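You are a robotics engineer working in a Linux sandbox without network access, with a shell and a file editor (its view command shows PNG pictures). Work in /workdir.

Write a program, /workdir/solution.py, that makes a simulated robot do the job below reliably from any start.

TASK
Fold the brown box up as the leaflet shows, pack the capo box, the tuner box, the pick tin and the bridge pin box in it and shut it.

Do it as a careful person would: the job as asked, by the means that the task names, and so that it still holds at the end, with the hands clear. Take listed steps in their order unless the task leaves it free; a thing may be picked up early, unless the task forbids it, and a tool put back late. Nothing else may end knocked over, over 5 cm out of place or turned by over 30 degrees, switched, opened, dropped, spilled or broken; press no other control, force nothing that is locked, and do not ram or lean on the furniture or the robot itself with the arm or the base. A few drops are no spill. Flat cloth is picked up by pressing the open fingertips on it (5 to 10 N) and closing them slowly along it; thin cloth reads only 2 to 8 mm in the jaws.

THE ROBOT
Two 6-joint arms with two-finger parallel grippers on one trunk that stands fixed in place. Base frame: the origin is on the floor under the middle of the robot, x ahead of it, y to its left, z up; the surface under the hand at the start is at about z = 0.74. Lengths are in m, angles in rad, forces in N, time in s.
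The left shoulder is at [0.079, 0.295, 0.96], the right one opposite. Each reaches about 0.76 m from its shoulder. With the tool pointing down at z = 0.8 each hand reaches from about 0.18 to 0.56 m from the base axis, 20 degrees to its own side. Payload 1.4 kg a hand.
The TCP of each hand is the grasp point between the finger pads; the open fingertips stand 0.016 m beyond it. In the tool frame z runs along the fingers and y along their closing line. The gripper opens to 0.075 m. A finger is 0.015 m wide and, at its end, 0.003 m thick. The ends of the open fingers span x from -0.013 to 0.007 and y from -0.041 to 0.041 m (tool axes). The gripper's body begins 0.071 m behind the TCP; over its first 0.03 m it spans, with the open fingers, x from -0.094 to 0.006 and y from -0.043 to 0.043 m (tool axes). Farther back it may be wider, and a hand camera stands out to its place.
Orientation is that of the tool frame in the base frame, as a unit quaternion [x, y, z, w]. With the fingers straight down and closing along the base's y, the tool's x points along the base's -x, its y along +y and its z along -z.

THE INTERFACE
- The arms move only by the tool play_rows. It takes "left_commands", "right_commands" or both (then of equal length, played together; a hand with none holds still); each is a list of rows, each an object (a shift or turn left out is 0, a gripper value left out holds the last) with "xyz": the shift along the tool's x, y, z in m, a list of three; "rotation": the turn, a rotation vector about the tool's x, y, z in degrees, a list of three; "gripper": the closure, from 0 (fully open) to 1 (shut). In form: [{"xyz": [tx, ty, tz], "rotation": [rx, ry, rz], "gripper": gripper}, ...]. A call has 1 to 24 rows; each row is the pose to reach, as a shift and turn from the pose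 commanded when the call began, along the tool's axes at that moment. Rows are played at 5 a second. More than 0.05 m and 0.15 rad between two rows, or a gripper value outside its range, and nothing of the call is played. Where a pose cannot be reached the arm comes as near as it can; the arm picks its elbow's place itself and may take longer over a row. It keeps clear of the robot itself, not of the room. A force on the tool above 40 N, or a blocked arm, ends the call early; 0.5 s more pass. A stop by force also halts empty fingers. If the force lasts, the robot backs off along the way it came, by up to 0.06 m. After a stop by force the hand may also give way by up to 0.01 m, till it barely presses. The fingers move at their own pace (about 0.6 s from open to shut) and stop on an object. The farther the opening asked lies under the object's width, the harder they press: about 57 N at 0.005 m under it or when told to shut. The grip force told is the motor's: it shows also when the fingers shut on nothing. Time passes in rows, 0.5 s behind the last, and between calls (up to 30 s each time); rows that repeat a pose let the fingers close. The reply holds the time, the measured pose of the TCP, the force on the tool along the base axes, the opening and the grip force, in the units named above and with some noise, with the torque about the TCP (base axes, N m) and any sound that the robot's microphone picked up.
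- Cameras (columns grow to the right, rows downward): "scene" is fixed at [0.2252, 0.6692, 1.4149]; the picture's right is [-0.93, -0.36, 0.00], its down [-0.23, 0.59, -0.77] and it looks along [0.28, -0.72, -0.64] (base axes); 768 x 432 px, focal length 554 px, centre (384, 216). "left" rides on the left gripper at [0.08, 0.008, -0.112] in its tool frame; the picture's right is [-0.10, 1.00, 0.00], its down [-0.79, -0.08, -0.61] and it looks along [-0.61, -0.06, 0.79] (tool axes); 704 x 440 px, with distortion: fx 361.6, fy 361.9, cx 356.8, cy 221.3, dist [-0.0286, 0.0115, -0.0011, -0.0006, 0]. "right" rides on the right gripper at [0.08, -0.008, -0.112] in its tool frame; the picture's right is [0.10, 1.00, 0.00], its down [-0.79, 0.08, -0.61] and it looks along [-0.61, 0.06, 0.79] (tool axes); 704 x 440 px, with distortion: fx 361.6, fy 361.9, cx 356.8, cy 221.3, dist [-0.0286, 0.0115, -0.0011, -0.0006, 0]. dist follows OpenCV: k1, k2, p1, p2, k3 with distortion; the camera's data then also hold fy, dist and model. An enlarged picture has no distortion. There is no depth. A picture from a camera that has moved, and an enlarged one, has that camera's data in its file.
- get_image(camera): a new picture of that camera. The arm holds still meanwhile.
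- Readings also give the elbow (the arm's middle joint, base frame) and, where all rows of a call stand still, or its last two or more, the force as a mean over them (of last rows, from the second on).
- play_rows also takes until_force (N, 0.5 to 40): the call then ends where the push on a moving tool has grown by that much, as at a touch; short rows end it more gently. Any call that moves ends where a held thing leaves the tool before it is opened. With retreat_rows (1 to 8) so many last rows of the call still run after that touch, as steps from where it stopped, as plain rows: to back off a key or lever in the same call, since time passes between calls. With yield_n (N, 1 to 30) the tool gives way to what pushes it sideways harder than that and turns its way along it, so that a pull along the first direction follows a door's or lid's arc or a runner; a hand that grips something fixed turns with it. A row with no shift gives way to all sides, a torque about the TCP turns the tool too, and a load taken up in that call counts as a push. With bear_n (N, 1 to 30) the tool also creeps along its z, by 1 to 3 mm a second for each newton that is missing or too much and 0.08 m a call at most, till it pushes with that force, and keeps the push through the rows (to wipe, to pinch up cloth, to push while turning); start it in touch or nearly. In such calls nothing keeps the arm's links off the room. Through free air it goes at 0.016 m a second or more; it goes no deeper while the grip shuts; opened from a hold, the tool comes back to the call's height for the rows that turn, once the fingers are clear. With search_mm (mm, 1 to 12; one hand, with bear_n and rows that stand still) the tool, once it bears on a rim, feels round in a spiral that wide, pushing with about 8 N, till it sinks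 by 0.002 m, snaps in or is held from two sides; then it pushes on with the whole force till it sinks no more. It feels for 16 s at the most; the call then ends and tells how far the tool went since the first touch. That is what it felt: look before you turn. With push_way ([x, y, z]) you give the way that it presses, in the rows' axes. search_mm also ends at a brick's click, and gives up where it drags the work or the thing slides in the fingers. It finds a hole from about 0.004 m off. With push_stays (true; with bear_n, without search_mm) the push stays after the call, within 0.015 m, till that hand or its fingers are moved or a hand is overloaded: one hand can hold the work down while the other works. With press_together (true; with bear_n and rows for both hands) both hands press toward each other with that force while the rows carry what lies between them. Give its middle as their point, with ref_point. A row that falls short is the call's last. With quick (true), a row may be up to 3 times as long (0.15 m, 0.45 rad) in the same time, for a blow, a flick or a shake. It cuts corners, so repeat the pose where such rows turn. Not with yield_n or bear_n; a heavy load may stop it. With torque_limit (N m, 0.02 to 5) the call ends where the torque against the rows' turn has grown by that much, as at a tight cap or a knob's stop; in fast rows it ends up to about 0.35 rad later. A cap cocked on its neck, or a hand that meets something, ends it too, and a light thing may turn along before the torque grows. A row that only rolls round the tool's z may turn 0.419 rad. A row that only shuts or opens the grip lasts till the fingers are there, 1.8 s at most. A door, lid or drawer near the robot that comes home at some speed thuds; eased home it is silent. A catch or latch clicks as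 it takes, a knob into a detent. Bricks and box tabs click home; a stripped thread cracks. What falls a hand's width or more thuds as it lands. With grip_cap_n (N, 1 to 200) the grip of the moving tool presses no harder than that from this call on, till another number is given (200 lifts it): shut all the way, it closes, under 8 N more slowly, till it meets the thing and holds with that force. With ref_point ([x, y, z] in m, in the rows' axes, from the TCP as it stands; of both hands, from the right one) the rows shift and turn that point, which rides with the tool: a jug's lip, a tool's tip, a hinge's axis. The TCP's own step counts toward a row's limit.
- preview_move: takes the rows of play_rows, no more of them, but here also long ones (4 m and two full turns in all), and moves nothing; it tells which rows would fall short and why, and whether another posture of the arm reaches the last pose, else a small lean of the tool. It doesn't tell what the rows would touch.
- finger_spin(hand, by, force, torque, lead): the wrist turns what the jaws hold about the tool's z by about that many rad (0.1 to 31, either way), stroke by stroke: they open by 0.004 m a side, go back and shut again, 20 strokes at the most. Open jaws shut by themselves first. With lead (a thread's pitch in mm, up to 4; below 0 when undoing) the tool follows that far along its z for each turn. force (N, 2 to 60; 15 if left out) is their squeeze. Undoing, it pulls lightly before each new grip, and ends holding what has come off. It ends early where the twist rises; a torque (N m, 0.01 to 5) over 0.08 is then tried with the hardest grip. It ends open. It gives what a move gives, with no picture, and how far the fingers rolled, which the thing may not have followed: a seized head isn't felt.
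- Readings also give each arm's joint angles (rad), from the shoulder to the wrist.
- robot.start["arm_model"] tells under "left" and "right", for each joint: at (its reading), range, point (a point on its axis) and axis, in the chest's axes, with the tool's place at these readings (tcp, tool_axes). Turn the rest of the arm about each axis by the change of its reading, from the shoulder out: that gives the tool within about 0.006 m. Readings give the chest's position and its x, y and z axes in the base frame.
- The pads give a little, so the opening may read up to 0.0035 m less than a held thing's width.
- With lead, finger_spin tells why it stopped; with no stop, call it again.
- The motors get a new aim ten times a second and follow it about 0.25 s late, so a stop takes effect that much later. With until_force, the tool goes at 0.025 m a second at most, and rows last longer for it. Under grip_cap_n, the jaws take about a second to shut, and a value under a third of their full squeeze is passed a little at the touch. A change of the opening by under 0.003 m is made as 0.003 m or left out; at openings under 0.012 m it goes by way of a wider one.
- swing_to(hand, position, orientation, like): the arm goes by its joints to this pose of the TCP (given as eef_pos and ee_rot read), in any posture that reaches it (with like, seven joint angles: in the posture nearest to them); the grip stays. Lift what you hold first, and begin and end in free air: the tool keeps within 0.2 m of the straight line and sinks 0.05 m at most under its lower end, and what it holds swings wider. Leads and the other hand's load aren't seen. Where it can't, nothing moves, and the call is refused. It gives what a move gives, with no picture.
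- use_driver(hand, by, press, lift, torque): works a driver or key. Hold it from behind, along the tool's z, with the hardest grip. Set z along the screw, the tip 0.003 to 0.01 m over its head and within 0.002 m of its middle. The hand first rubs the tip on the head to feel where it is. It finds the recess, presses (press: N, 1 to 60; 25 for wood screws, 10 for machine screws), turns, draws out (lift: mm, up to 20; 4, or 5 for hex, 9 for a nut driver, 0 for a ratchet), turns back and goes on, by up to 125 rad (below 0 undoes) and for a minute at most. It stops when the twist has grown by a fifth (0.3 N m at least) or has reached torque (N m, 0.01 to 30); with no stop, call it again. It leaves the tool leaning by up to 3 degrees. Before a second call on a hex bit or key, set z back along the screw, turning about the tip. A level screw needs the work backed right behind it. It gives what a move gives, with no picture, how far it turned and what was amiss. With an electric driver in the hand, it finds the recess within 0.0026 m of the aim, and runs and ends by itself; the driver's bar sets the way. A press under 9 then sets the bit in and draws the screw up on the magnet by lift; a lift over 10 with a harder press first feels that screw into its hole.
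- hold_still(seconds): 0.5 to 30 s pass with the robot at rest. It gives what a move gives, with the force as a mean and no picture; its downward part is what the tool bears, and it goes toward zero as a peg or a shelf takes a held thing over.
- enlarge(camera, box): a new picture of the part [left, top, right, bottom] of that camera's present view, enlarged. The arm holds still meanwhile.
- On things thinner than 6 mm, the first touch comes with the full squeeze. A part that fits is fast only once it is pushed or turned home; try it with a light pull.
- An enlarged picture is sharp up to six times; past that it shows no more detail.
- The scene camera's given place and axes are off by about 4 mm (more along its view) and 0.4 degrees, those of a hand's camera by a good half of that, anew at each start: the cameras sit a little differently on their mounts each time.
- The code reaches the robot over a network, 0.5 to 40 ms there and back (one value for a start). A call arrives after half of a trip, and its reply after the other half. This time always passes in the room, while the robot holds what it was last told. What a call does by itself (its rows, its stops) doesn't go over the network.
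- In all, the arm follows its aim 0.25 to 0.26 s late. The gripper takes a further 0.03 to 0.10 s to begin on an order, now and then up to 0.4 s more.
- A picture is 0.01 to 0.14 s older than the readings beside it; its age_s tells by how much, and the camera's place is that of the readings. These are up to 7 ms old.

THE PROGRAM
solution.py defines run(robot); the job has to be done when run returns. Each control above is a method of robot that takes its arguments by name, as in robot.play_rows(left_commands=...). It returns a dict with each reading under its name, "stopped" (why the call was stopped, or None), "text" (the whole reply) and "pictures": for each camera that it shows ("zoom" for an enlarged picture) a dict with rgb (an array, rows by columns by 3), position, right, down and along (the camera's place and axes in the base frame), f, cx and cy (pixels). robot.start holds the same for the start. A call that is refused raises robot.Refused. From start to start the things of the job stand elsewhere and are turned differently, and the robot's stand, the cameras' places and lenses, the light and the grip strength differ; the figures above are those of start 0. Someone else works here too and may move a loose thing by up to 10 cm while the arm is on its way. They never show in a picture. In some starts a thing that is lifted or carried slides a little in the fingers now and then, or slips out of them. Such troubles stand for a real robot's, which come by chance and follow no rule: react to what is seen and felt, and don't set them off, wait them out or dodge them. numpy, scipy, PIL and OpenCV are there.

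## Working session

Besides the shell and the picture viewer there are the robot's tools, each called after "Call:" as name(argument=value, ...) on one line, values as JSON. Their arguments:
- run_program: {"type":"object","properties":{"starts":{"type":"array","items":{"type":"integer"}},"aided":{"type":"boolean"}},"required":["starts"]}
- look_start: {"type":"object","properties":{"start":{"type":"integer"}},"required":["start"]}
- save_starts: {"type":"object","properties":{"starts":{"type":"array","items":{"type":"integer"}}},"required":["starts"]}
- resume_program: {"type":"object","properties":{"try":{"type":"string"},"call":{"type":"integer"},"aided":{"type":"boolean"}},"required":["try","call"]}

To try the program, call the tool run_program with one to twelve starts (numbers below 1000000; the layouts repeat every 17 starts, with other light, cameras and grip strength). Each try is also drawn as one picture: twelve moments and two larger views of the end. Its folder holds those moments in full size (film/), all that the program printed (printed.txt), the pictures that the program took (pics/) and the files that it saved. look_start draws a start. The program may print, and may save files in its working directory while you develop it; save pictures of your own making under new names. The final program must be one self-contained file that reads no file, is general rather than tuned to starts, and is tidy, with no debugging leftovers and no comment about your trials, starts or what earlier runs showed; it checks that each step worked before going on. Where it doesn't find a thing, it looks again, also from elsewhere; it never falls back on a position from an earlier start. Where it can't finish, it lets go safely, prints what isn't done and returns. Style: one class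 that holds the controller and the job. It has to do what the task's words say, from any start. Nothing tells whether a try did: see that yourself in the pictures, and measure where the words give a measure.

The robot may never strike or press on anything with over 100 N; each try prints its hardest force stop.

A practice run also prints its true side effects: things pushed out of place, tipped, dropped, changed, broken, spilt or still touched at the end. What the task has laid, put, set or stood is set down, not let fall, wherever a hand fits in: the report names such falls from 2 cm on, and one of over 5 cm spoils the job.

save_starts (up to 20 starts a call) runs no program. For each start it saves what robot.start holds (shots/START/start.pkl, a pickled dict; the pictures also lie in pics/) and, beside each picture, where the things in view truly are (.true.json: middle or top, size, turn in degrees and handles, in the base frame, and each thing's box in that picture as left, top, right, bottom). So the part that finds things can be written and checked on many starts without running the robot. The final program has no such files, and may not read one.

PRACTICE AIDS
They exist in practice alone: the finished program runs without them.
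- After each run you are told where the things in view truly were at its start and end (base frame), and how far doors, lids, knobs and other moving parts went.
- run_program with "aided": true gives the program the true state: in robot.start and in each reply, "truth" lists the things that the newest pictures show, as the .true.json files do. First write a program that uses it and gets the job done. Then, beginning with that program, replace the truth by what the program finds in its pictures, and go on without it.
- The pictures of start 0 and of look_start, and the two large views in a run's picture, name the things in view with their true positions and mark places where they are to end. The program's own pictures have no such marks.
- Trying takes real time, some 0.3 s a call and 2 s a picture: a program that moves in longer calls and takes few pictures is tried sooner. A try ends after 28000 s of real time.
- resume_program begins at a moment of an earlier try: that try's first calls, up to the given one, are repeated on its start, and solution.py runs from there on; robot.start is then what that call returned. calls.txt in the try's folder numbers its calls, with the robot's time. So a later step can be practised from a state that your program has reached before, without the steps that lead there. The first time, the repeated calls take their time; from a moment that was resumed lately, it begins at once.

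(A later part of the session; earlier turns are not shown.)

Call:
run_program(starts=[89,68,69,70,71,73,74,75], aided=true)

```text
start 89: the program ran to its end; ended at 689 s after 432 calls; force stops 0; side effects: none; picture: runs/141_start89/film.png
truly, at the start (base frame, m): brown box middle [0.331, 0.044, 0.741], turned -97.0 degrees; capo box middle [0.36, 0.24, 0.749], turned 56.0 degrees; brown box inside top [0.333, 0.044, 0.743], turned -97.0 degrees; tuner box middle [0.347, -0.192, 0.749], turned 51.0 degrees; pick tin middle [0.51, 0.216, 0.748], turned 73.0 degrees; bridge pin box middle [0.484, -0.191, 0.748], turned -86.0 degrees; brown box right side middle [0.318, -0.065, 0.741], turned to 0.0 degrees (shut 90.0, open 0.0); brown box right back ear middle [0.409, -0.075, 0.741], turned to 0.0 degrees (shut 90.0, open 0.0); brown box right front ear middle [0.225, -0.053, 0.741], turned to -0.0 degrees (shut 90.0, open 0.0); brown box back wall middle [0.423, 0.033, 0.741], turned to -0.0 degrees (shut 90.0, open 0.0); brown box front wall middle [0.24, 0.055, 0.741], turned to -0.0 degrees (shut 90.0, open 0.0); brown box right lid wing middle [0.499, -0.076, 0.741], turned to 0.0 degrees (shut 90.0, open 0.0); brown box wall top middle [0.215, 0.058, 0.741], turned to -0.0 degrees (shut 90.0, open 0.0); brown box left front ear middle [0.251, 0.163, 0.741], turned to -0.0 degrees (shut 90.0, open 0.0); brown box left side middle [0.345, 0.152, 0.741], turned to 0.0 degrees (shut 90.0, open 0.0); brown box inner wall middle [0.189, 0.061, 0.741], turned to 0.0 degrees (shut 90.0, open 0.0)
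truly, at the end (base frame, m): brown box middle [0.396, 0.032, 0.741], turned -92.0 degrees; brown box left lid wing middle [0.403, 0.114, 0.77], turned to 89.1 degrees (shut 90.0, open 0.0); brown box right lid wing middle [0.398, -0.051, 0.77], turned to 87.8 degrees (shut 90.0, open 0.0); brown box left side middle [0.399, 0.118, 0.764], turned to 89.1 degrees (shut 90.0, open 0.0); brown box right side middle [0.394, -0.055, 0.764], turned to 89.1 degrees (shut 90.0, open 0.0); brown box left front ear middle [0.332, 0.092, 0.764], turned to 89.6 degrees (shut 90.0, open 0.0); brown box right front ear middle [0.329, -0.025, 0.764], turned to 89.6 degrees (shut 90.0, open 0.0); brown box wall top middle [0.33, 0.034, 0.787], turned to 83.7 degrees (shut 90.0, open 0.0); brown box lid middle [0.404, 0.031, 0.787], turned to 92.5 degrees (shut 90.0, open 0.0); brown box lid flap middle [0.339, 0.033, 0.769], turned to 86.9 degrees (shut 90.0, open 0.0); brown box inner wall middle [0.334, 0.033, 0.765], turned to 95.4 degrees (shut 90.0, open 0.0); brown box front wall middle [0.327, 0.034, 0.764], turned to 89.4 degrees (shut 90.0, open 0.0); brown box back wall middle [0.467, 0.029, 0.764], turned to 87.1 degrees (shut 90.0, open 0.0); fret brush middle [0.442, 0.367, 0.76], turned -6.0 degrees; graphite bottle middle [0.512, 0.347, 0.769], turned -90.0 degrees; power plug middle [0.36, -0.341, 0.746], turned -90.0 degrees
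truly, parts that move: brown box right side turns from 90 (shut) to 0 (open) degrees: 0 at the start, 0 to 160.1 on the way, 89.1 at the end; brown box right back ear turns from 90 (shut) to 0 (open) degrees: 0 at the start, -73.5 to 169.5 on the way, 89.3 at the end; brown box right front ear turns from 90 (shut) to 0 (open) degrees: -0 at the start, -76.1 to 162.1 on the way, 89.6 at the end; brown box back wall turns from 90 (shut) to 0 (open) degrees: -0 at the start, -0.6 to 90.5 on the way, 87.1 at the end; brown box front wall turns from 90 (shut) to 0 (open) degrees: -0 at the start, -4.4 to 90.7 on the way, 89.4 at the end; brown box right lid wing turns from 90 (shut) to 0 (open) degrees: 0 at the start, -0.7 to 161.7 on the way, 87.8 at the end; brown box wall top turns from 90 (shut) to 0 (open) degrees: -0 at the start, -1.2 to 85.3 on the way, 83.7 at the end; brown box left front ear turns from 90 (shut) to 0 (open) degrees: -0 at the start, -74.7 to 159.9 on the way, 89.6 at the end
The box is folded, packed and shut.
end c432 t=689 box 396 32 z741 yaw -2 tilt 0 Lwing=89 Rwing=88 Lside=89 Rside=89 Lfear=90 Rfear=90 top=84 lid=92 Rbear=89 Lbear=89 tuck=87 inner=95 back=87
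TRIES {} troubles ()

start 68: the program ran to its end; ended at 745 s after 459 calls; force stops 0; side effects: none; picture: runs/141_start68/film.png
truly, at the start (base frame, m): brown box middle [0.412, 0.05, 0.741], turned -84.0 degrees; capo box middle [0.492, 0.26, 0.749], turned -39.0 degrees; brown box inside top [0.414, 0.05, 0.743], turned -84.0 degrees; tuner box middle [0.325, -0.184, 0.749], turned -121.0 degrees; pick tin middle [0.646, 0.278, 0.748], turned -124.0 degrees; bridge pin box middle [0.654, -0.116, 0.748], turned 15.0 degrees; brown box right front ear middle [0.331, -0.069, 0.741], turned to -0.0 degrees (shut 90.0, open 0.0); brown box right side middle [0.424, -0.058, 0.741], turned to 0.0 degrees (shut 90.0, open 0.0); brown box wall top middle [0.295, 0.037, 0.741], turned to -0.0 degrees (shut 90.0, open 0.0); brown box front wall middle [0.321, 0.04, 0.741], turned to -0.0 degrees (shut 90.0, open 0.0); brown box inner wall middle [0.27, 0.034, 0.741], turned to 0.0 degrees (shut 90.0, open 0.0); care case middle [0.387, 0.567, 0.756], turned -90.0 degrees; power lead middle [0.352, -0.312, 0.743]; brown box right back ear middle [0.515, -0.048, 0.741], turned to 0.0 degrees (shut 90.0, open 0.0); power plug middle [0.46, -0.291, 0.746], turned -90.0 degrees; brown box back wall middle [0.503, 0.06, 0.741], turned to -0.0 degrees (shut 90.0, open 0.0)
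truly, at the end (base frame, m): brown box middle [0.383, 0.031, 0.741], turned -90.0 degrees; capo box middle [0.354, 0.067, 0.752], turned -89.0 degrees; bridge pin box middle [0.356, -0.011, 0.751], turned 91.0 degrees; brown box left lid wing middle [0.387, 0.113, 0.771], turned to 89.2 degrees (shut 90.0, open 0.0); brown box right lid wing middle [0.388, -0.052, 0.771], turned to 87.5 degrees (shut 90.0, open 0.0); brown box left side middle [0.383, 0.118, 0.764], turned to 89.0 degrees (shut 90.0, open 0.0); brown box right side middle [0.384, -0.056, 0.764], turned to 89.0 degrees (shut 90.0, open 0.0); brown box left front ear middle [0.317, 0.089, 0.764], turned to 89.6 degrees (shut 90.0, open 0.0); brown box right front ear middle [0.318, -0.028, 0.765], turned to 89.6 degrees (shut 90.0, open 0.0); brown box wall top middle [0.317, 0.031, 0.787], turned to 83.3 degrees (shut 90.0, open 0.0); brown box lid middle [0.391, 0.031, 0.788], turned to 91.6 degrees (shut 90.0, open 0.0); brown box lid flap middle [0.326, 0.031, 0.771], turned to 87.7 degrees (shut 90.0, open 0.0); brown box inner wall middle [0.321, 0.031, 0.765], turned to 95.7 degrees (shut 90.0, open 0.0); brown box front wall middle [0.314, 0.031, 0.764], turned to 89.4 degrees (shut 90.0, open 0.0); brown box back wall middle [0.454, 0.031, 0.764], turned to 87.0 degrees (shut 90.0, open 0.0); power lead middle [0.352, -0.312, 0.743]
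truly, parts that move: brown box right front ear turns from 90 (shut) to 0 (open) degrees: -0 at the start, -77.1 to 163.5 on the way, 89.6 at the end; brown box right side turns from 90 (shut) to 0 (open) degrees: 0 at the start, 0 to 160.5 on the way, 89 at the end; brown box wall top turns from 90 (shut) to 0 (open) degrees: -0 at the start, -1.3 to 84.2 on the way, 83.3 at the end; brown box front wall turns from 90 (shut) to 0 (open) degrees: -0 at the start, -3.4 to 90.7 on the way, 89.4 at the end; brown box inner wall turns from 90 (shut) to 0 (open) degrees: 0 at the start, -1.6 to 127.9 on the way, 95.7 at the end; brown box right back ear turns from 90 (shut) to 0 (open) degrees: 0 at the start, -77.1 to 167.8 on the way, 89.3 at the end; brown box back wall turns from 90 (shut) to 0 (open) degrees: -0 at the start, -0.6 to 90.6 on the way, 87 at the end; brown box left front ear turns from 90 (shut) to 0 (open) degrees: -0 at the start, -76.1 to 160.2 on the way, 89.6 at the end
The box is folded, packed and shut.
end c459 t=744 box 383 31 z741 yaw 0 tilt 0 Lwing=89 Rwing=88 Lside=89 Rside=89 Lfear=90 Rfear=90 top=83 lid=92 Lbear=89 tuck=88 back=87
TRIES {'packing the pick tin': 2, 'packing the bridge pin box': 3} troubles ()

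start 69: the program ran to its end; ended at 693 s after 424 calls; force stops 0; side effects: none; picture: runs/141_start69/film.png
truly, at the start (base frame, m): brown box middle [0.463, 0.014, 0.741], turned -99.0 degrees; capo box middle [0.412, 0.232, 0.749], turned -27.0 degrees; brown box inside top [0.465, 0.014, 0.743], turned -99.0 degrees; tuner box middle [0.37, -0.255, 0.749], turned 92.0 degrees; pick tin middle [0.611, 0.182, 0.748], turned -154.0 degrees; bridge pin box middle [0.57, -0.189, 0.748], turned -2.0 degrees; brown box left front ear middle [0.386, 0.136, 0.741], turned to -0.0 degrees (shut 90.0, open 0.0); brown box inner wall middle [0.321, 0.035, 0.741], turned to 0.0 degrees (shut 90.0, open 0.0); brown box wall top middle [0.347, 0.031, 0.741], turned to -0.0 degrees (shut 90.0, open 0.0); brown box front wall middle [0.372, 0.028, 0.741], turned to -0.0 degrees (shut 90.0, open 0.0); patch lead middle [0.353, -0.45, 0.743]; power lead middle [0.353, -0.538, 0.743]; power lead middle [0.353, -0.362, 0.743]; brown box left side middle [0.479, 0.122, 0.741], turned to 0.0 degrees (shut 90.0, open 0.0); patch plug middle [0.47, -0.471, 0.747], turned -90.0 degrees; patch plug middle [0.47, -0.429, 0.747], turned -90.0 degrees
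truly, at the end (base frame, m): brown box middle [0.391, -0.007, 0.741], turned -90.0 degrees; brown box right lid wing middle [0.395, -0.089, 0.769], turned to 91.0 degrees (shut 90.0, open 0.0); brown box left lid wing middle [0.396, 0.076, 0.769], turned to 87.8 degrees (shut 90.0, open 0.0); brown box right side middle [0.391, -0.093, 0.764], turned to 89.8 degrees (shut 90.0, open 0.0); brown box left side middle [0.392, 0.08, 0.764], turned to 89.4 degrees (shut 90.0, open 0.0); brown box right front ear middle [0.325, -0.064, 0.764], turned to 89.6 degrees (shut 90.0, open 0.0); brown box left front ear middle [0.326, 0.052, 0.764], turned to 89.6 degrees (shut 90.0, open 0.0); brown box wall top middle [0.325, -0.006, 0.787], turned to 83.5 degrees (shut 90.0, open 0.0); brown box lid middle [0.398, -0.007, 0.786], turned to 93.0 degrees (shut 90.0, open 0.0); brown box lid flap middle [0.333, -0.006, 0.768], turned to 86.6 degrees (shut 90.0, open 0.0); brown box inner wall middle [0.329, -0.006, 0.765], turned to 95.5 degrees (shut 90.0, open 0.0); brown box front wall middle [0.322, -0.006, 0.764], turned to 89.4 degrees (shut 90.0, open 0.0); brown box back wall middle [0.461, -0.007, 0.764], turned to 87.2 degrees (shut 90.0, open 0.0); power lead middle [0.353, -0.362, 0.743]; fret brush middle [0.542, 0.367, 0.76], turned -6.0 degrees; patch lead middle [0.353, -0.45, 0.743]
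truly, parts that move: brown box left front ear turns from 90 (shut) to 0 (open) degrees: -0 at the start, -78.2 to 162.9 on the way, 89.6 at the end; brown box inner wall turns from 90 (shut) to 0 (open) degrees: 0 at the start, -1.1 to 132.6 on the way, 95.5 at the end; brown box wall top turns from 90 (shut) to 0 (open) degrees: -0 at the start, -1 to 85.3 on the way, 83.5 at the end; brown box front wall turns from 90 (shut) to 0 (open) degrees: -0 at the start, -6.7 to 90.7 on the way, 89.4 at the end; brown box left side turns from 90 (shut) to 0 (open) degrees: 0 at the start, 0 to 160.8 on the way, 89.4 at the end; brown box right front ear turns from 90 (shut) to 0 (open) degrees: -0 at the start, -77.6 to 164.3 on the way, 89.6 at the end; brown box right side turns from 90 (shut) to 0 (open) degrees: 0 at the start, 0 to 160.6 on the way, 89.8 at the end; brown box right back ear turns from 90 (shut) to 0 (open) degrees: 0 at the start, -77.5 to 169.9 on the way, 89.4 at the end
The box is folded, packed and shut.
end c424 t=693 box 391 -7 z741 yaw 0 tilt 0 Rwing=91 Lwing=88 Rside=90 Lside=89 Rfear=90 Lfear=90 top=84 lid=93 Rbear=89 Lbear=89 tuck=87 back=88
TRIES {'packing the pick tin': 2} troubles ()

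start 70: the program ran to its end; ended at 784 s after 516 calls; force stops 0; side effects: none; picture: runs/141_start70/film.png
truly, at the start (base frame, m): brown box middle [0.346, 0.003, 0.741], turned -83.0 degrees; capo box middle [0.338, 0.235, 0.749], turned -43.0 degrees; brown box inside top [0.348, 0.003, 0.743], turned -83.0 degrees; tuner box middle [0.463, -0.219, 0.749], turned -173.0 degrees; pick tin middle [0.497, 0.214, 0.748], turned -40.0 degrees; bridge pin box middle [0.541, -0.212, 0.748], turned -83.0 degrees; patch plug middle [0.37, -0.521, 0.747], turned -90.0 degrees; patch plug middle [0.37, -0.479, 0.747], turned -90.0 degrees; power plug middle [0.36, -0.567, 0.746], turned -90.0 degrees; patch lead middle [0.252, -0.5, 0.743]; brown box left back ear middle [0.424, 0.122, 0.741], turned to 0.0 degrees (shut 90.0, open 0.0); power plug middle [0.36, -0.609, 0.746], turned -90.0 degrees; power plug middle [0.36, -0.433, 0.746], turned -90.0 degrees; brown box left side middle [0.333, 0.111, 0.741], turned to 0.0 degrees (shut 90.0, open 0.0); power lead middle [0.252, -0.588, 0.743]; fret brush middle [0.442, 0.317, 0.76], turned -6.0 degrees
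truly, at the end (base frame, m): brown box middle [0.377, 0.026, 0.741], turned -93.0 degrees; brown box left lid wing middle [0.386, 0.108, 0.769], turned to 88.4 degrees (shut 90.0, open 0.0); brown box left side middle [0.382, 0.112, 0.764], turned to 89.5 degrees (shut 90.0, open 0.0); brown box right lid wing middle [0.377, -0.057, 0.769], turned to 87.6 degrees (shut 90.0, open 0.0); brown box right side middle [0.373, -0.061, 0.764], turned to 89.2 degrees (shut 90.0, open 0.0); brown box left front ear middle [0.314, 0.087, 0.764], turned to 89.6 degrees (shut 90.0, open 0.0); brown box right front ear middle [0.308, -0.029, 0.764], turned to 89.6 degrees (shut 90.0, open 0.0); brown box wall top middle [0.311, 0.029, 0.787], turned to 83.0 degrees (shut 90.0, open 0.0); brown box lid middle [0.384, 0.025, 0.786], turned to 92.9 degrees (shut 90.0, open 0.0); brown box lid flap middle [0.319, 0.029, 0.768], turned to 86.6 degrees (shut 90.0, open 0.0); brown box inner wall middle [0.315, 0.029, 0.765], turned to 96.0 degrees (shut 90.0, open 0.0); brown box front wall middle [0.308, 0.029, 0.764], turned to 89.4 degrees (shut 90.0, open 0.0); fret brush middle [0.442, 0.317, 0.76], turned -6.0 degrees; brown box back wall middle [0.447, 0.022, 0.764], turned to 87.2 degrees (shut 90.0, open 0.0); graphite bottle middle [0.512, 0.297, 0.769], turned -90.0 degrees; fretboard oil bottle middle [0.512, 0.357, 0.779], turned -90.0 degrees
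truly, parts that move: brown box left back ear turns from 90 (shut) to 0 (open) degrees: 0 at the start, -74.2 to 166.2 on the way, 89.4 at the end; brown box left side turns from 90 (shut) to 0 (open) degrees: 0 at the start, 0 to 159.6 on the way, 89.5 at the end; brown box right side turns from 90 (shut) to 0 (open) degrees: 0 at the start, 0 to 160.5 on the way, 89.2 at the end; brown box right front ear turns from 90 (shut) to 0 (open) degrees: -0 at the start, -77.4 to 161.9 on the way, 89.6 at the end; brown box left front ear turns from 90 (shut) to 0 (open) degrees: -0 at the start, -74.2 to 155.8 on the way, 89.6 at the end; brown box right back ear turns from 90 (shut) to 0 (open) degrees: 0 at the start, -74.8 to 169.4 on the way, 89.4 at the end; brown box front wall turns from 90 (shut) to 0 (open) degrees: -0 at the start, -5.3 to 90.7 on the way, 89.4 at the end; brown box left lid wing turns from 90 (shut) to 0 (open) degrees: 0 at the start, 0 to 162.7 on the way, 88.4 at the end
Trouble with packing the tuner box: the tuner box cannot be taken as it lies in the box
Trouble with packing the bridge pin box: the bridge pin box is not where it was
The box is folded, packed and shut.
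end c516 t=784 box 377 26 z741 yaw -3 tilt 0 Lwing=88 Lside=90 Rwing=88 Rside=89 Lfear=90 Rfear=90 top=83 lid=93 Lbear=89 Rbear=89 tuck=87 back=88
TRIES {'packing the tuner box': 3, 'packing the bridge pin box': 2} troubles ('packing the tuner box', 'packing the bridge pin box')

start 71: the program ran to its end; ended at 689 s after 422 calls; force stops 0; side effects: none; picture: runs/141_start71/film.png
truly, at the start (base frame, m): brown box middle [0.424, 0.08, 0.741], turned -80.0 degrees; capo box middle [0.276, 0.27, 0.749], turned 171.0 degrees; brown box inside top [0.426, 0.08, 0.743], turned -80.0 degrees; tuner box middle [0.459, -0.15, 0.749], turned 166.0 degrees; pick tin middle [0.374, 0.27, 0.748], turned 146.0 degrees; bridge pin box middle [0.34, -0.146, 0.748], turned -74.0 degrees; brown box left front ear middle [0.313, 0.171, 0.741], turned to -0.0 degrees (shut 90.0, open 0.0); brown box right front ear middle [0.351, -0.044, 0.741], turned to -0.0 degrees (shut 90.0, open 0.0); brown box left side middle [0.405, 0.187, 0.741], turned to 0.0 degrees (shut 90.0, open 0.0); brown box inner wall middle [0.283, 0.055, 0.741], turned to 0.0 degrees (shut 90.0, open 0.0); brown box wall top middle [0.309, 0.059, 0.741], turned to -0.0 degrees (shut 90.0, open 0.0); brown box front wall middle [0.334, 0.064, 0.741], turned to -0.0 degrees (shut 90.0, open 0.0); brown box right side middle [0.443, -0.028, 0.741], turned to 0.0 degrees (shut 90.0, open 0.0); brown box left back ear middle [0.495, 0.203, 0.741], turned to 0.0 degrees (shut 90.0, open 0.0); fret brush middle [0.492, 0.417, 0.76], turned -6.0 degrees; brown box back wall middle [0.515, 0.096, 0.741], turned to -0.0 degrees (shut 90.0, open 0.0)
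truly, at the end (base frame, m): brown box middle [0.392, 0.031, 0.741], turned -89.0 degrees; brown box left lid wing middle [0.395, 0.114, 0.77], turned to 88.2 degrees (shut 90.0, open 0.0); brown box left side middle [0.39, 0.118, 0.764], turned to 89.3 degrees (shut 90.0, open 0.0); brown box right lid wing middle [0.397, -0.051, 0.77], turned to 89.3 degrees (shut 90.0, open 0.0); brown box right side middle [0.393, -0.056, 0.764], turned to 89.1 degrees (shut 90.0, open 0.0); brown box left front ear middle [0.325, 0.089, 0.764], turned to 89.6 degrees (shut 90.0, open 0.0); brown box right front ear middle [0.327, -0.028, 0.764], turned to 89.6 degrees (shut 90.0, open 0.0); brown box wall top middle [0.326, 0.03, 0.787], turned to 83.2 degrees (shut 90.0, open 0.0); brown box lid middle [0.399, 0.031, 0.787], turned to 92.4 degrees (shut 90.0, open 0.0); brown box lid flap middle [0.334, 0.03, 0.769], turned to 87.0 degrees (shut 90.0, open 0.0); brown box inner wall middle [0.329, 0.03, 0.765], turned to 95.8 degrees (shut 90.0, open 0.0); brown box front wall middle [0.322, 0.03, 0.764], turned to 89.4 degrees (shut 90.0, open 0.0); brown box back wall middle [0.462, 0.032, 0.764], turned to 87.1 degrees (shut 90.0, open 0.0); power plug middle [0.41, -0.291, 0.746], turned -90.0 degrees; power lead middle [0.302, -0.312, 0.743]; power plug middle [0.41, -0.333, 0.746], turned -90.0 degrees
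truly, parts that move: brown box left front ear turns from 90 (shut) to 0 (open) degrees: -0 at the start, -75.4 to 161.8 on the way, 89.6 at the end; brown box right front ear turns from 90 (shut) to 0 (open) degrees: -0 at the start, -78.3 to 163.2 on the way, 89.6 at the end; brown box left side turns from 90 (shut) to 0 (open) degrees: 0 at the start, 0 to 159.9 on the way, 89.3 at the end; brown box inner wall turns from 90 (shut) to 0 (open) degrees: 0 at the start, -1.4 to 129.4 on the way, 95.8 at the end; brown box wall top turns from 90 (shut) to 0 (open) degrees: -0 at the start, -1.2 to 84.8 on the way, 83.2 at the end; brown box front wall turns from 90 (shut) to 0 (open) degrees: -0 at the start, -5.7 to 90.7 on the way, 89.4 at the end; brown box right side turns from 90 (shut) to 0 (open) degrees: 0 at the start, 0 to 160.8 on the way, 89.1 at the end; brown box left back ear turns from 90 (shut) to 0 (open) degrees: 0 at the start, -75.3 to 166.8 on the way, 89.3 at the end
The box is folded, packed and shut.
end c422 t=689 box 392 31 z741 yaw 1 tilt 0 Lwing=88 Lside=89 Rwing=89 Rside=89 Lfear=90 Rfear=90 top=83 lid=92 Lbear=89 Rbear=89 back=88
TRIES {} troubles ()

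start 73: the program ran to its end; ended at 723 s after 461 calls; force stops 0; side effects: none; picture: runs/141_start73/film.png
truly, at the start (base frame, m): brown box middle [0.425, 0.002, 0.741], turned -89.0 degrees; capo box middle [0.453, 0.193, 0.749], turned -90.0 degrees; brown box inside top [0.426, 0.002, 0.743], turned -89.0 degrees; tuner box middle [0.411, -0.316, 0.749], turned 5.0 degrees; pick tin middle [0.238, 0.211, 0.748], turned 145.0 degrees; bridge pin box middle [0.415, -0.203, 0.748], turned 52.0 degrees; brown box left front ear middle [0.328, 0.108, 0.741], turned to -0.0 degrees (shut 90.0, open 0.0); brown box left side middle [0.422, 0.111, 0.741], turned to 0.0 degrees (shut 90.0, open 0.0); brown box wall top middle [0.307, -0.001, 0.741], turned to -0.0 degrees (shut 90.0, open 0.0); brown box front wall middle [0.333, 0.0, 0.741], turned to -0.0 degrees (shut 90.0, open 0.0); brown box inner wall middle [0.282, -0.002, 0.741], turned to 0.0 degrees (shut 90.0, open 0.0); patch lead middle [0.302, -0.5, 0.743]; power lead middle [0.302, -0.412, 0.743]; power lead middle [0.302, -0.588, 0.743]; patch plug middle [0.42, -0.479, 0.747], turned -90.0 degrees; patch plug middle [0.42, -0.521, 0.747], turned -90.0 degrees
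truly, at the end (base frame, m): brown box middle [0.394, 0.014, 0.741], turned -89.0 degrees; capo box middle [0.364, 0.049, 0.752], turned -89.0 degrees; bridge pin box middle [0.366, -0.031, 0.751], turned 91.0 degrees; brown box left lid wing middle [0.398, 0.096, 0.771], turned to 90.6 degrees (shut 90.0, open 0.0); brown box left side middle [0.393, 0.1, 0.764], turned to 89.6 degrees (shut 90.0, open 0.0); brown box right lid wing middle [0.399, -0.068, 0.771], turned to 91.3 degrees (shut 90.0, open 0.0); brown box right side middle [0.395, -0.073, 0.764], turned to 89.0 degrees (shut 90.0, open 0.0); brown box left front ear middle [0.328, 0.071, 0.764], turned to 89.6 degrees (shut 90.0, open 0.0); brown box right front ear middle [0.329, -0.045, 0.764], turned to 89.6 degrees (shut 90.0, open 0.0); brown box wall top middle [0.328, 0.013, 0.787], turned to 84.2 degrees (shut 90.0, open 0.0); brown box lid middle [0.402, 0.014, 0.788], turned to 91.8 degrees (shut 90.0, open 0.0); brown box lid flap middle [0.337, 0.013, 0.771], turned to 87.5 degrees (shut 90.0, open 0.0); brown box inner wall middle [0.332, 0.013, 0.765], turned to 94.8 degrees (shut 90.0, open 0.0); brown box front wall middle [0.325, 0.013, 0.764], turned to 89.4 degrees (shut 90.0, open 0.0); brown box back wall middle [0.465, 0.014, 0.764], turned to 87.1 degrees (shut 90.0, open 0.0); fret brush middle [0.492, 0.317, 0.76], turned -6.0 degrees
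truly, parts that move: brown box left front ear turns from 90 (shut) to 0 (open) degrees: -0 at the start, -77.9 to 162.9 on the way, 89.6 at the end; brown box left side turns from 90 (shut) to 0 (open) degrees: 0 at the start, 0 to 160.7 on the way, 89.6 at the end; brown box wall top turns from 90 (shut) to 0 (open) degrees: -0 at the start, -0.8 to 86 on the way, 84.2 at the end; brown box front wall turns from 90 (shut) to 0 (open) degrees: -0 at the start, -5.2 to 90.7 on the way, 89.4 at the end; brown box inner wall turns from 90 (shut) to 0 (open) degrees: 0 at the start, -0.8 to 127.2 on the way, 94.8 at the end; brown box right front ear turns from 90 (shut) to 0 (open) degrees: -0 at the start, -77 to 163.2 on the way, 89.6 at the end; brown box right side turns from 90 (shut) to 0 (open) degrees: 0 at the start, 0 to 160.5 on the way, 89 at the end; brown box left back ear turns from 90 (shut) to 0 (open) degrees: 0 at the start, -77.9 to 169.8 on the way, 89.3 at the end
Trouble with packing the tuner box: the tuner box is not in the right hand
The box is folded, packed and shut.
end c461 t=723 box 394 14 z741 yaw 1 tilt 0 Lwing=91 Lside=90 Rwing=91 Rside=89 Lfear=90 Rfear=90 top=84 lid=92 Lbear=89 Rbear=89 back=87
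TRIES {'packing the tuner box': 2} troubles ('packing the tuner box',)

start 74: the program ran to its end; ended at 707 s after 436 calls; force stops 0; side effects: none; picture: runs/141_start74/film.png
truly, at the start (base frame, m): brown box middle [0.39, -0.003, 0.741], turned -98.0 degrees; capo box middle [0.272, 0.23, 0.749], turned 118.0 degrees; brown box inside top [0.391, -0.003, 0.743], turned -98.0 degrees; tuner box middle [0.324, -0.281, 0.749], turned 13.0 degrees; pick tin middle [0.458, 0.201, 0.748], turned 67.0 degrees; bridge pin box middle [0.443, -0.197, 0.748], turned -74.0 degrees; brown box left front ear middle [0.311, 0.118, 0.741], turned to -0.0 degrees (shut 90.0, open 0.0); brown box left side middle [0.404, 0.106, 0.741], turned to 0.0 degrees (shut 90.0, open 0.0); brown box right front ear middle [0.282, -0.098, 0.741], turned to -0.0 degrees (shut 90.0, open 0.0); brown box right side middle [0.375, -0.111, 0.741], turned to 0.0 degrees (shut 90.0, open 0.0); brown box left back ear middle [0.495, 0.093, 0.741], turned to 0.0 degrees (shut 90.0, open 0.0); brown box front wall middle [0.299, 0.009, 0.741], turned to -0.0 degrees (shut 90.0, open 0.0); brown box wall top middle [0.273, 0.013, 0.741], turned to -0.0 degrees (shut 90.0, open 0.0); brown box inner wall middle [0.248, 0.016, 0.741], turned to 0.0 degrees (shut 90.0, open 0.0); brown box right back ear middle [0.466, -0.123, 0.741], turned to 0.0 degrees (shut 90.0, open 0.0); fret brush middle [0.492, 0.367, 0.76], turned -6.0 degrees
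truly, at the end (base frame, m): brown box middle [0.381, -0.017, 0.741], turned -90.0 degrees; brown box right lid wing middle [0.386, -0.099, 0.77], turned to 89.8 degrees (shut 90.0, open 0.0); brown box right side middle [0.381, -0.104, 0.764], turned to 89.7 degrees (shut 90.0, open 0.0); brown box left lid wing middle [0.385, 0.065, 0.77], turned to 90.3 degrees (shut 90.0, open 0.0); brown box left side middle [0.38, 0.069, 0.764], turned to 89.1 degrees (shut 90.0, open 0.0); brown box right front ear middle [0.315, -0.076, 0.764], turned to 89.6 degrees (shut 90.0, open 0.0); brown box left front ear middle [0.315, 0.041, 0.764], turned to 89.6 degrees (shut 90.0, open 0.0); brown box wall top middle [0.315, -0.018, 0.787], turned to 83.1 degrees (shut 90.0, open 0.0); brown box lid middle [0.388, -0.017, 0.787], turned to 92.7 degrees (shut 90.0, open 0.0); brown box lid flap middle [0.323, -0.018, 0.769], turned to 86.8 degrees (shut 90.0, open 0.0); brown box inner wall middle [0.319, -0.018, 0.765], turned to 96.0 degrees (shut 90.0, open 0.0); brown box front wall middle [0.312, -0.018, 0.764], turned to 89.4 degrees (shut 90.0, open 0.0); brown box back wall middle [0.451, -0.017, 0.764], turned to 87.2 degrees (shut 90.0, open 0.0); power plug middle [0.41, -0.341, 0.746], turned -90.0 degrees; power lead middle [0.303, -0.362, 0.743]; power plug middle [0.41, -0.383, 0.746], turned -90.0 degrees
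truly, parts that move: brown box left front ear turns from 90 (shut) to 0 (open) degrees: -0 at the start, -78.6 to 162.8 on the way, 89.6 at the end; brown box left side turns from 90 (shut) to 0 (open) degrees: 0 at the start, 0 to 160.9 on the way, 89.1 at the end; brown box right front ear turns from 90 (shut) to 0 (open) degrees: -0 at the start, -77.1 to 162.7 on the way, 89.6 at the end; brown box right side turns from 90 (shut) to 0 (open) degrees: 0 at the start, 0 to 160.4 on the way, 89.7 at the end; brown box left back ear turns from 90 (shut) to 0 (open) degrees: 0 at the start, -78.5 to 168.4 on the way, 89.4 at the end; brown box front wall turns from 90 (shut) to 0 (open) degrees: -0 at the start, -4.5 to 90.7 on the way, 89.4 at the end; brown box wall top turns from 90 (shut) to 0 (open) degrees: -0 at the start, -1.1 to 84.6 on the way, 83.1 at the end; brown box inner wall turns from 90 (shut) to 0 (open) degrees: 0 at the start, -1.4 to 129 on the way, 96 at the end
The box is folded, packed and shut.
end c436 t=706 box 381 -17 z741 yaw 0 tilt 0 Rwing=90 Rside=90 Lwing=90 Lside=89 Rfear=90 Lfear=90 top=83 lid=93 Rbear=89 Lbear=89 tuck=87 inner=96 back=88
TRIES {} troubles ()

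start 75: the program ran to its end; ended at 753 s after 481 calls; force stops 0; side effects: none; picture: runs/141_start75/film.png
truly, at the start (base frame, m): brown box middle [0.432, 0.007, 0.741], turned -76.0 degrees; capo box middle [0.38, 0.234, 0.749], turned 122.0 degrees; brown box inside top [0.434, 0.007, 0.743], turned -76.0 degrees; tuner box middle [0.301, -0.233, 0.749], turned -83.0 degrees; pick tin middle [0.501, 0.218, 0.748], turned -35.0 degrees; bridge pin box middle [0.485, -0.235, 0.748], turned 132.0 degrees; brown box right front ear middle [0.367, -0.122, 0.741], turned to -0.0 degrees (shut 90.0, open 0.0); brown box inner wall middle [0.294, -0.028, 0.741], turned to 0.0 degrees (shut 90.0, open 0.0); brown box left side middle [0.406, 0.113, 0.741], turned to 0.0 degrees (shut 90.0, open 0.0); brown box wall top middle [0.318, -0.022, 0.741], turned to -0.0 degrees (shut 90.0, open 0.0); brown box left front ear middle [0.315, 0.09, 0.741], turned to -0.0 degrees (shut 90.0, open 0.0); brown box front wall middle [0.343, -0.016, 0.741], turned to -0.0 degrees (shut 90.0, open 0.0); brown box right side middle [0.459, -0.099, 0.741], turned to 0.0 degrees (shut 90.0, open 0.0); brown box left back ear middle [0.495, 0.134, 0.741], turned to 0.0 degrees (shut 90.0, open 0.0); fret brush middle [0.492, 0.367, 0.76], turned -6.0 degrees; brown box back wall middle [0.521, 0.029, 0.741], turned to -0.0 degrees (shut 90.0, open 0.0)
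truly, at the end (base frame, m): brown box middle [0.382, 0.016, 0.741], turned -89.0 degrees; brown box left lid wing middle [0.384, 0.098, 0.77], turned to 90.6 degrees (shut 90.0, open 0.0); brown box left side middle [0.38, 0.103, 0.764], turned to 89.1 degrees (shut 90.0, open 0.0); brown box right lid wing middle [0.388, -0.066, 0.77], turned to 89.9 degrees (shut 90.0, open 0.0); brown box right side middle [0.383, -0.071, 0.764], turned to 89.1 degrees (shut 90.0, open 0.0); brown box left front ear middle [0.314, 0.073, 0.764], turned to 89.6 degrees (shut 90.0, open 0.0); brown box right front ear middle [0.317, -0.043, 0.764], turned to 89.6 degrees (shut 90.0, open 0.0); brown box wall top middle [0.315, 0.015, 0.787], turned to 84.2 degrees (shut 90.0, open 0.0); brown box lid middle [0.389, 0.016, 0.787], turned to 92.6 degrees (shut 90.0, open 0.0); brown box lid flap middle [0.324, 0.015, 0.769], turned to 86.8 degrees (shut 90.0, open 0.0); brown box inner wall middle [0.319, 0.015, 0.765], turned to 94.8 degrees (shut 90.0, open 0.0); brown box front wall middle [0.312, 0.015, 0.764], turned to 89.4 degrees (shut 90.0, open 0.0); brown box back wall middle [0.452, 0.018, 0.764], turned to 87.2 degrees (shut 90.0, open 0.0); power plug middle [0.41, -0.341, 0.746], turned -90.0 degrees; power lead middle [0.302, -0.362, 0.743]; fret brush middle [0.492, 0.367, 0.76], turned -6.0 degrees
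truly, parts that move: brown box right front ear turns from 90 (shut) to 0 (open) degrees: -0 at the start, -78.6 to 163.1 on the way, 89.6 at the end; brown box inner wall turns from 90 (shut) to 0 (open) degrees: 0 at the start, -1.5 to 133.1 on the way, 94.8 at the end; brown box left side turns from 90 (shut) to 0 (open) degrees: 0 at the start, 0 to 160.5 on the way, 89.1 at the end; brown box wall top turns from 90 (shut) to 0 (open) degrees: -0 at the start, -1.1 to 85.5 on the way, 84.2 at the end; brown box left front ear turns from 90 (shut) to 0 (open) degrees: -0 at the start, -77 to 159.2 on the way, 89.6 at the end; brown box front wall turns from 90 (shut) to 0 (open) degrees: -0 at the start, -4.9 to 90.7 on the way, 89.4 at the end; brown box right side turns from 90 (shut) to 0 (open) degrees: 0 at the start, 0 to 160.9 on the way, 89.1 at the end; brown box left back ear turns from 90 (shut) to 0 (open) degrees: 0 at the start, -76.9 to 170.6 on the way, 89.4 at the end
Trouble with packing the capo box: the capo box is not in the left hand
The box is folded, packed and shut.
end c481 t=753 box 382 16 z741 yaw 1 tilt 0 Lwing=91 Lside=89 Rwing=90 Rside=89 Lfear=90 Rfear=90 top=84 lid=93 Lbear=89 Rbear=89 tuck=87 back=88
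TRIES {'packing the capo box': 2} troubles ('packing the capo box',)
```

```bash
cd /workdir && cat runs/141_start70/log.txt | cut -c1-220 | head -200; grep -n slid runs/141_*/log.txt | head
```

```text
== the calibration 
calibrated t=77 cpu 8.6 box [343.5  10.1   8.2]
   left [-1.2 -1.8  0.9  3.1  1.5 -1.7] [-0.8  0.2  8. ] [0.08 0.08 0.26] [ 6.5 -4.5 -4.8]
   right [ 1.1 -1.8  1.  -1.2  0.5  0.3] [-1.8 -0.2  4.3] [-0.14  0.2   0.08] [ 3.9  4.2 -2. ]
  look[46] t=80 box 343 10 8 off -3 7 1 
== the left side +1
  look[68] t=132 box 343 8 7 off -4 7 1 Lside=93(89) Rside=10 Lfear=-38 Lbear=-38
== the right side -1
  look[85] t=166 box 343 9 8 off -4 7 2 Lside=93(89) Rside=94(91) Lfear=-36 Rfear=-40 Lbear=-38 Rbear=-41
== placing the box +1
  look[94] t=180 box 387 34 -1 off -6 8 1 Lside=93(89) Rside=95(91)
== the left ears +1
  look[107] t=210 box 388 34 -1 off -5 8 1 Lside=95(90) Rside=95(91) Lfear=83(80) Rfear=-39(-42) Lbear=85 Rbear=-43(-41)
== the right ears -1
  look[120] t=242 box 388 34 -1 off -5 8 1 Lside=95(90) Rside=97(92) Lfear=83(80) Rfear=85(83) Lbear=85 Rbear=85
== creasing the ends +1
  look[137] t=279 box 404 32 -1 off -4 9 1 front=23 top=9(1) inner=57(61) back=11 Lside=89(83) Rside=92(88)
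== the front wall -1
   >> call 170 t=324.0 heard: click, click
  look[172] t=332 box 406 30 -1 off -3 9 2 front=88 top=81 inner=97
== placing the tray +1
  look[181] t=344 box 384 33 -1 off -4 8 1 
== the lid -1
  look[197] t=376 box 389 33 -0 off -3 8 2 back=39 lid=50
== the left wing +1
   >> call 221 t=404.3 stopped: stopped in row 3 (left hand): the held thing left the tool; the commanded pose is now the measured one
   >> call 224 t=407.8 stopped: stopped in row 4 (left hand): the held thing left the tool; the commanded pose is now the measured one
  look[227] t=416 box 392 35 -0 off -3 8 2 back=44 lid=47 Lwing=94(91)
== the right wing -1
  look[254] t=454 box 395 28 1 off -3 8 2 back=44 lid=46 Lwing=95(88) Rwing=94(88)
== the tuck -1
  look[266] t=477 box 398 31 2 off -3 9 2 back=41 lid=40 tuck=50
== squaring the front wall +1
  look[278] t=498 box 399 30 2 off -2 8 2 
== placing the open box +1
  look[287] t=511 box 380 31 1 off -4 7 1 
== packing the capo box 
   found left [327. 242. -42.] (72, 36, 18) true [338. 235. 749. -43.   0.]
   previews 1
   plan width 36 tool z [ 0.  0. -1.] slot [-26.  32. -90.] z 3
   slid capo box 0
   inspect capo box [-28.  32.  90.] True true [-29.  34.  12.  90.   0.]
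  look[316] t=545 box 381 32 1 off -3 8 1 back=37 lid=40
== packing the tuner box 
   found right [ 463. -209.   10.] (62, 40, 18) true [ 463. -219.  749. -173.    0.]
   previews 1
   plan width 40 tool z [ 0.17  0.   -0.98] slot [ 23. -37.  90.] z 3
   slid tuner box -4
   inspect capo box [-27.  36.  90.] True true [-29.  34.  12.  90.   0.]
   inspect tuner box [ 24. -36.  90.] True true [ 21. -38.  12.  90.   0.]
  look[355] t=591 box 381 31 1 off -3 7 1 back=37 lid=40
== packing the pick tin 
   found left [488. 226. -38.] (55, 40, 16) true [497. 214. 748. -40.   0.]
   previews 1
   plan width 40 tool z [ 0.09  0.   -1.  ] slot [ 23.  40. -90.] z 3
   slid pick tin -32
   inspect capo box [-29.  33.  90.] True true [-29.  34.  12.  90.   0.]
   inspect tuner box [ 20. -37. -85.] False true [ 22. -38.  12.  90.   0.]
   inspect pick tin [22.  8. 92.] True true [20. 12. 21. 90. 24.]
  look[385] t=626 box 381 32 1 off -3 8 1 top=73(83) back=36 lid=41
== packing the tuner box 
   found right [404. -12. -86.] (62, 40, 18) true [406. -14. 752. -90.   0.]
   previews 0
Trouble with packing the tuner box: the tuner box cannot be taken as it lies in the box
  look[399] t=647 box 380 32 1 off -4 8 1 top=71(83) back=36 lid=41
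== packing the tuner box 
   found right [404. -13. -86.] (62, 40, 18) true [406. -14. 752. -90.   0.]
   previews 1
   plan width 40 tool z [-0.34  0.   -0.94] slot [-26. -37. -90.] z 3
   slid tuner box 4
   inspect capo box [-28.  37.  88.] True true [-30.  34.  12.  90.   0.]
   inspect tuner box [-26. -38.  90.] True true [-26. -40.  12.  91.   0.]
   inspect pick tin [21.  8. 90.] True true [20.  8. 11. 91.  0.]
  look[430] t=682 box 378 30 -0 off -4 8 2 top=69(83) back=36 lid=40
== packing the bridge pin box 
   found right [ 539. -202.   99.] (50, 36, 16) true [ 541. -212.  748.  -83.    0.]
   previews 1
   plan width 36 tool z [ 0.09  0.   -1.  ] slot [ 23. -43.  90.] z 3
Trouble with packing the bridge pin box: the bridge pin box is not where it was
  look[450] t=707 box 379 30 -0 off -3 8 2 top=69(83) back=36 lid=40
== packing the bridge pin box 
   found right [ 541. -202.   99.] (50, 36, 16) true [ 541. -212.  748.  -83.    0.]
   previews 3
   plan width 36 tool z [ 0.17  0.   -0.98] slot [ 23. -43.  90.] z 3
   slid bridge pin box 0
   inspect capo box [-28.  38.  90.] True true [-30.  34.  12.  90.   0.]
   inspect tuner box [-24. -37.  91.] True true [-26. -40.  12.  91.   0.]
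   inspect pick tin [22. 13. 94.] True true [21.  9. 11. 91.  0.]
   inspect bridge pin box [ 25. -39.  88.] True true [ 21. -42.  19.  90.  20.]
  look[481] t=742 box 378 30 -0 off -4 8 2 top=69(83) back=36 lid=40
== shutting the lid -1
  look[513] t=784 box 375 34 -1 off -2 8 2 top=67(83) back=90(88) lid=90(93) tuck=88 Lwing=92(88) Rwing=91(88)
The box is folded, packed and shut.
end c516 t=784 box 377 26 z741 yaw -3 tilt 0 Lwing=88 Lside=90 Rwing=88 Rside=89 Lfear=90 Rfear=90 top=83 lid=93 Lbear=89 Rbear=89 tuck=87 back=88
TRIES {'packing the tuner box': 3, 'packing the bridge pin box': 2} troubles ('packing the tuner box', 'packing the bridge pin box')
runs/141_start68/log.txt:40:   slid capo box 0
runs/141_start68/log.txt:47:   slid tuner box 2
runs/141_start68/log.txt:59:   slid pick tin -14
runs/141_start68/log.txt:76:   slid bridge pin box -2
runs/141_start69/log.txt:40:   slid capo box -2
runs/141_start69/log.txt:47:   slid tuner box 4
runs/141_start69/log.txt:59:   slid pick tin -4
runs/141_start69/log.txt:68:   slid bridge pin box -4
runs/141_start70/log.txt:41:   slid capo box 0
runs/141_start70/log.txt:48:   slid tuner box -4
```

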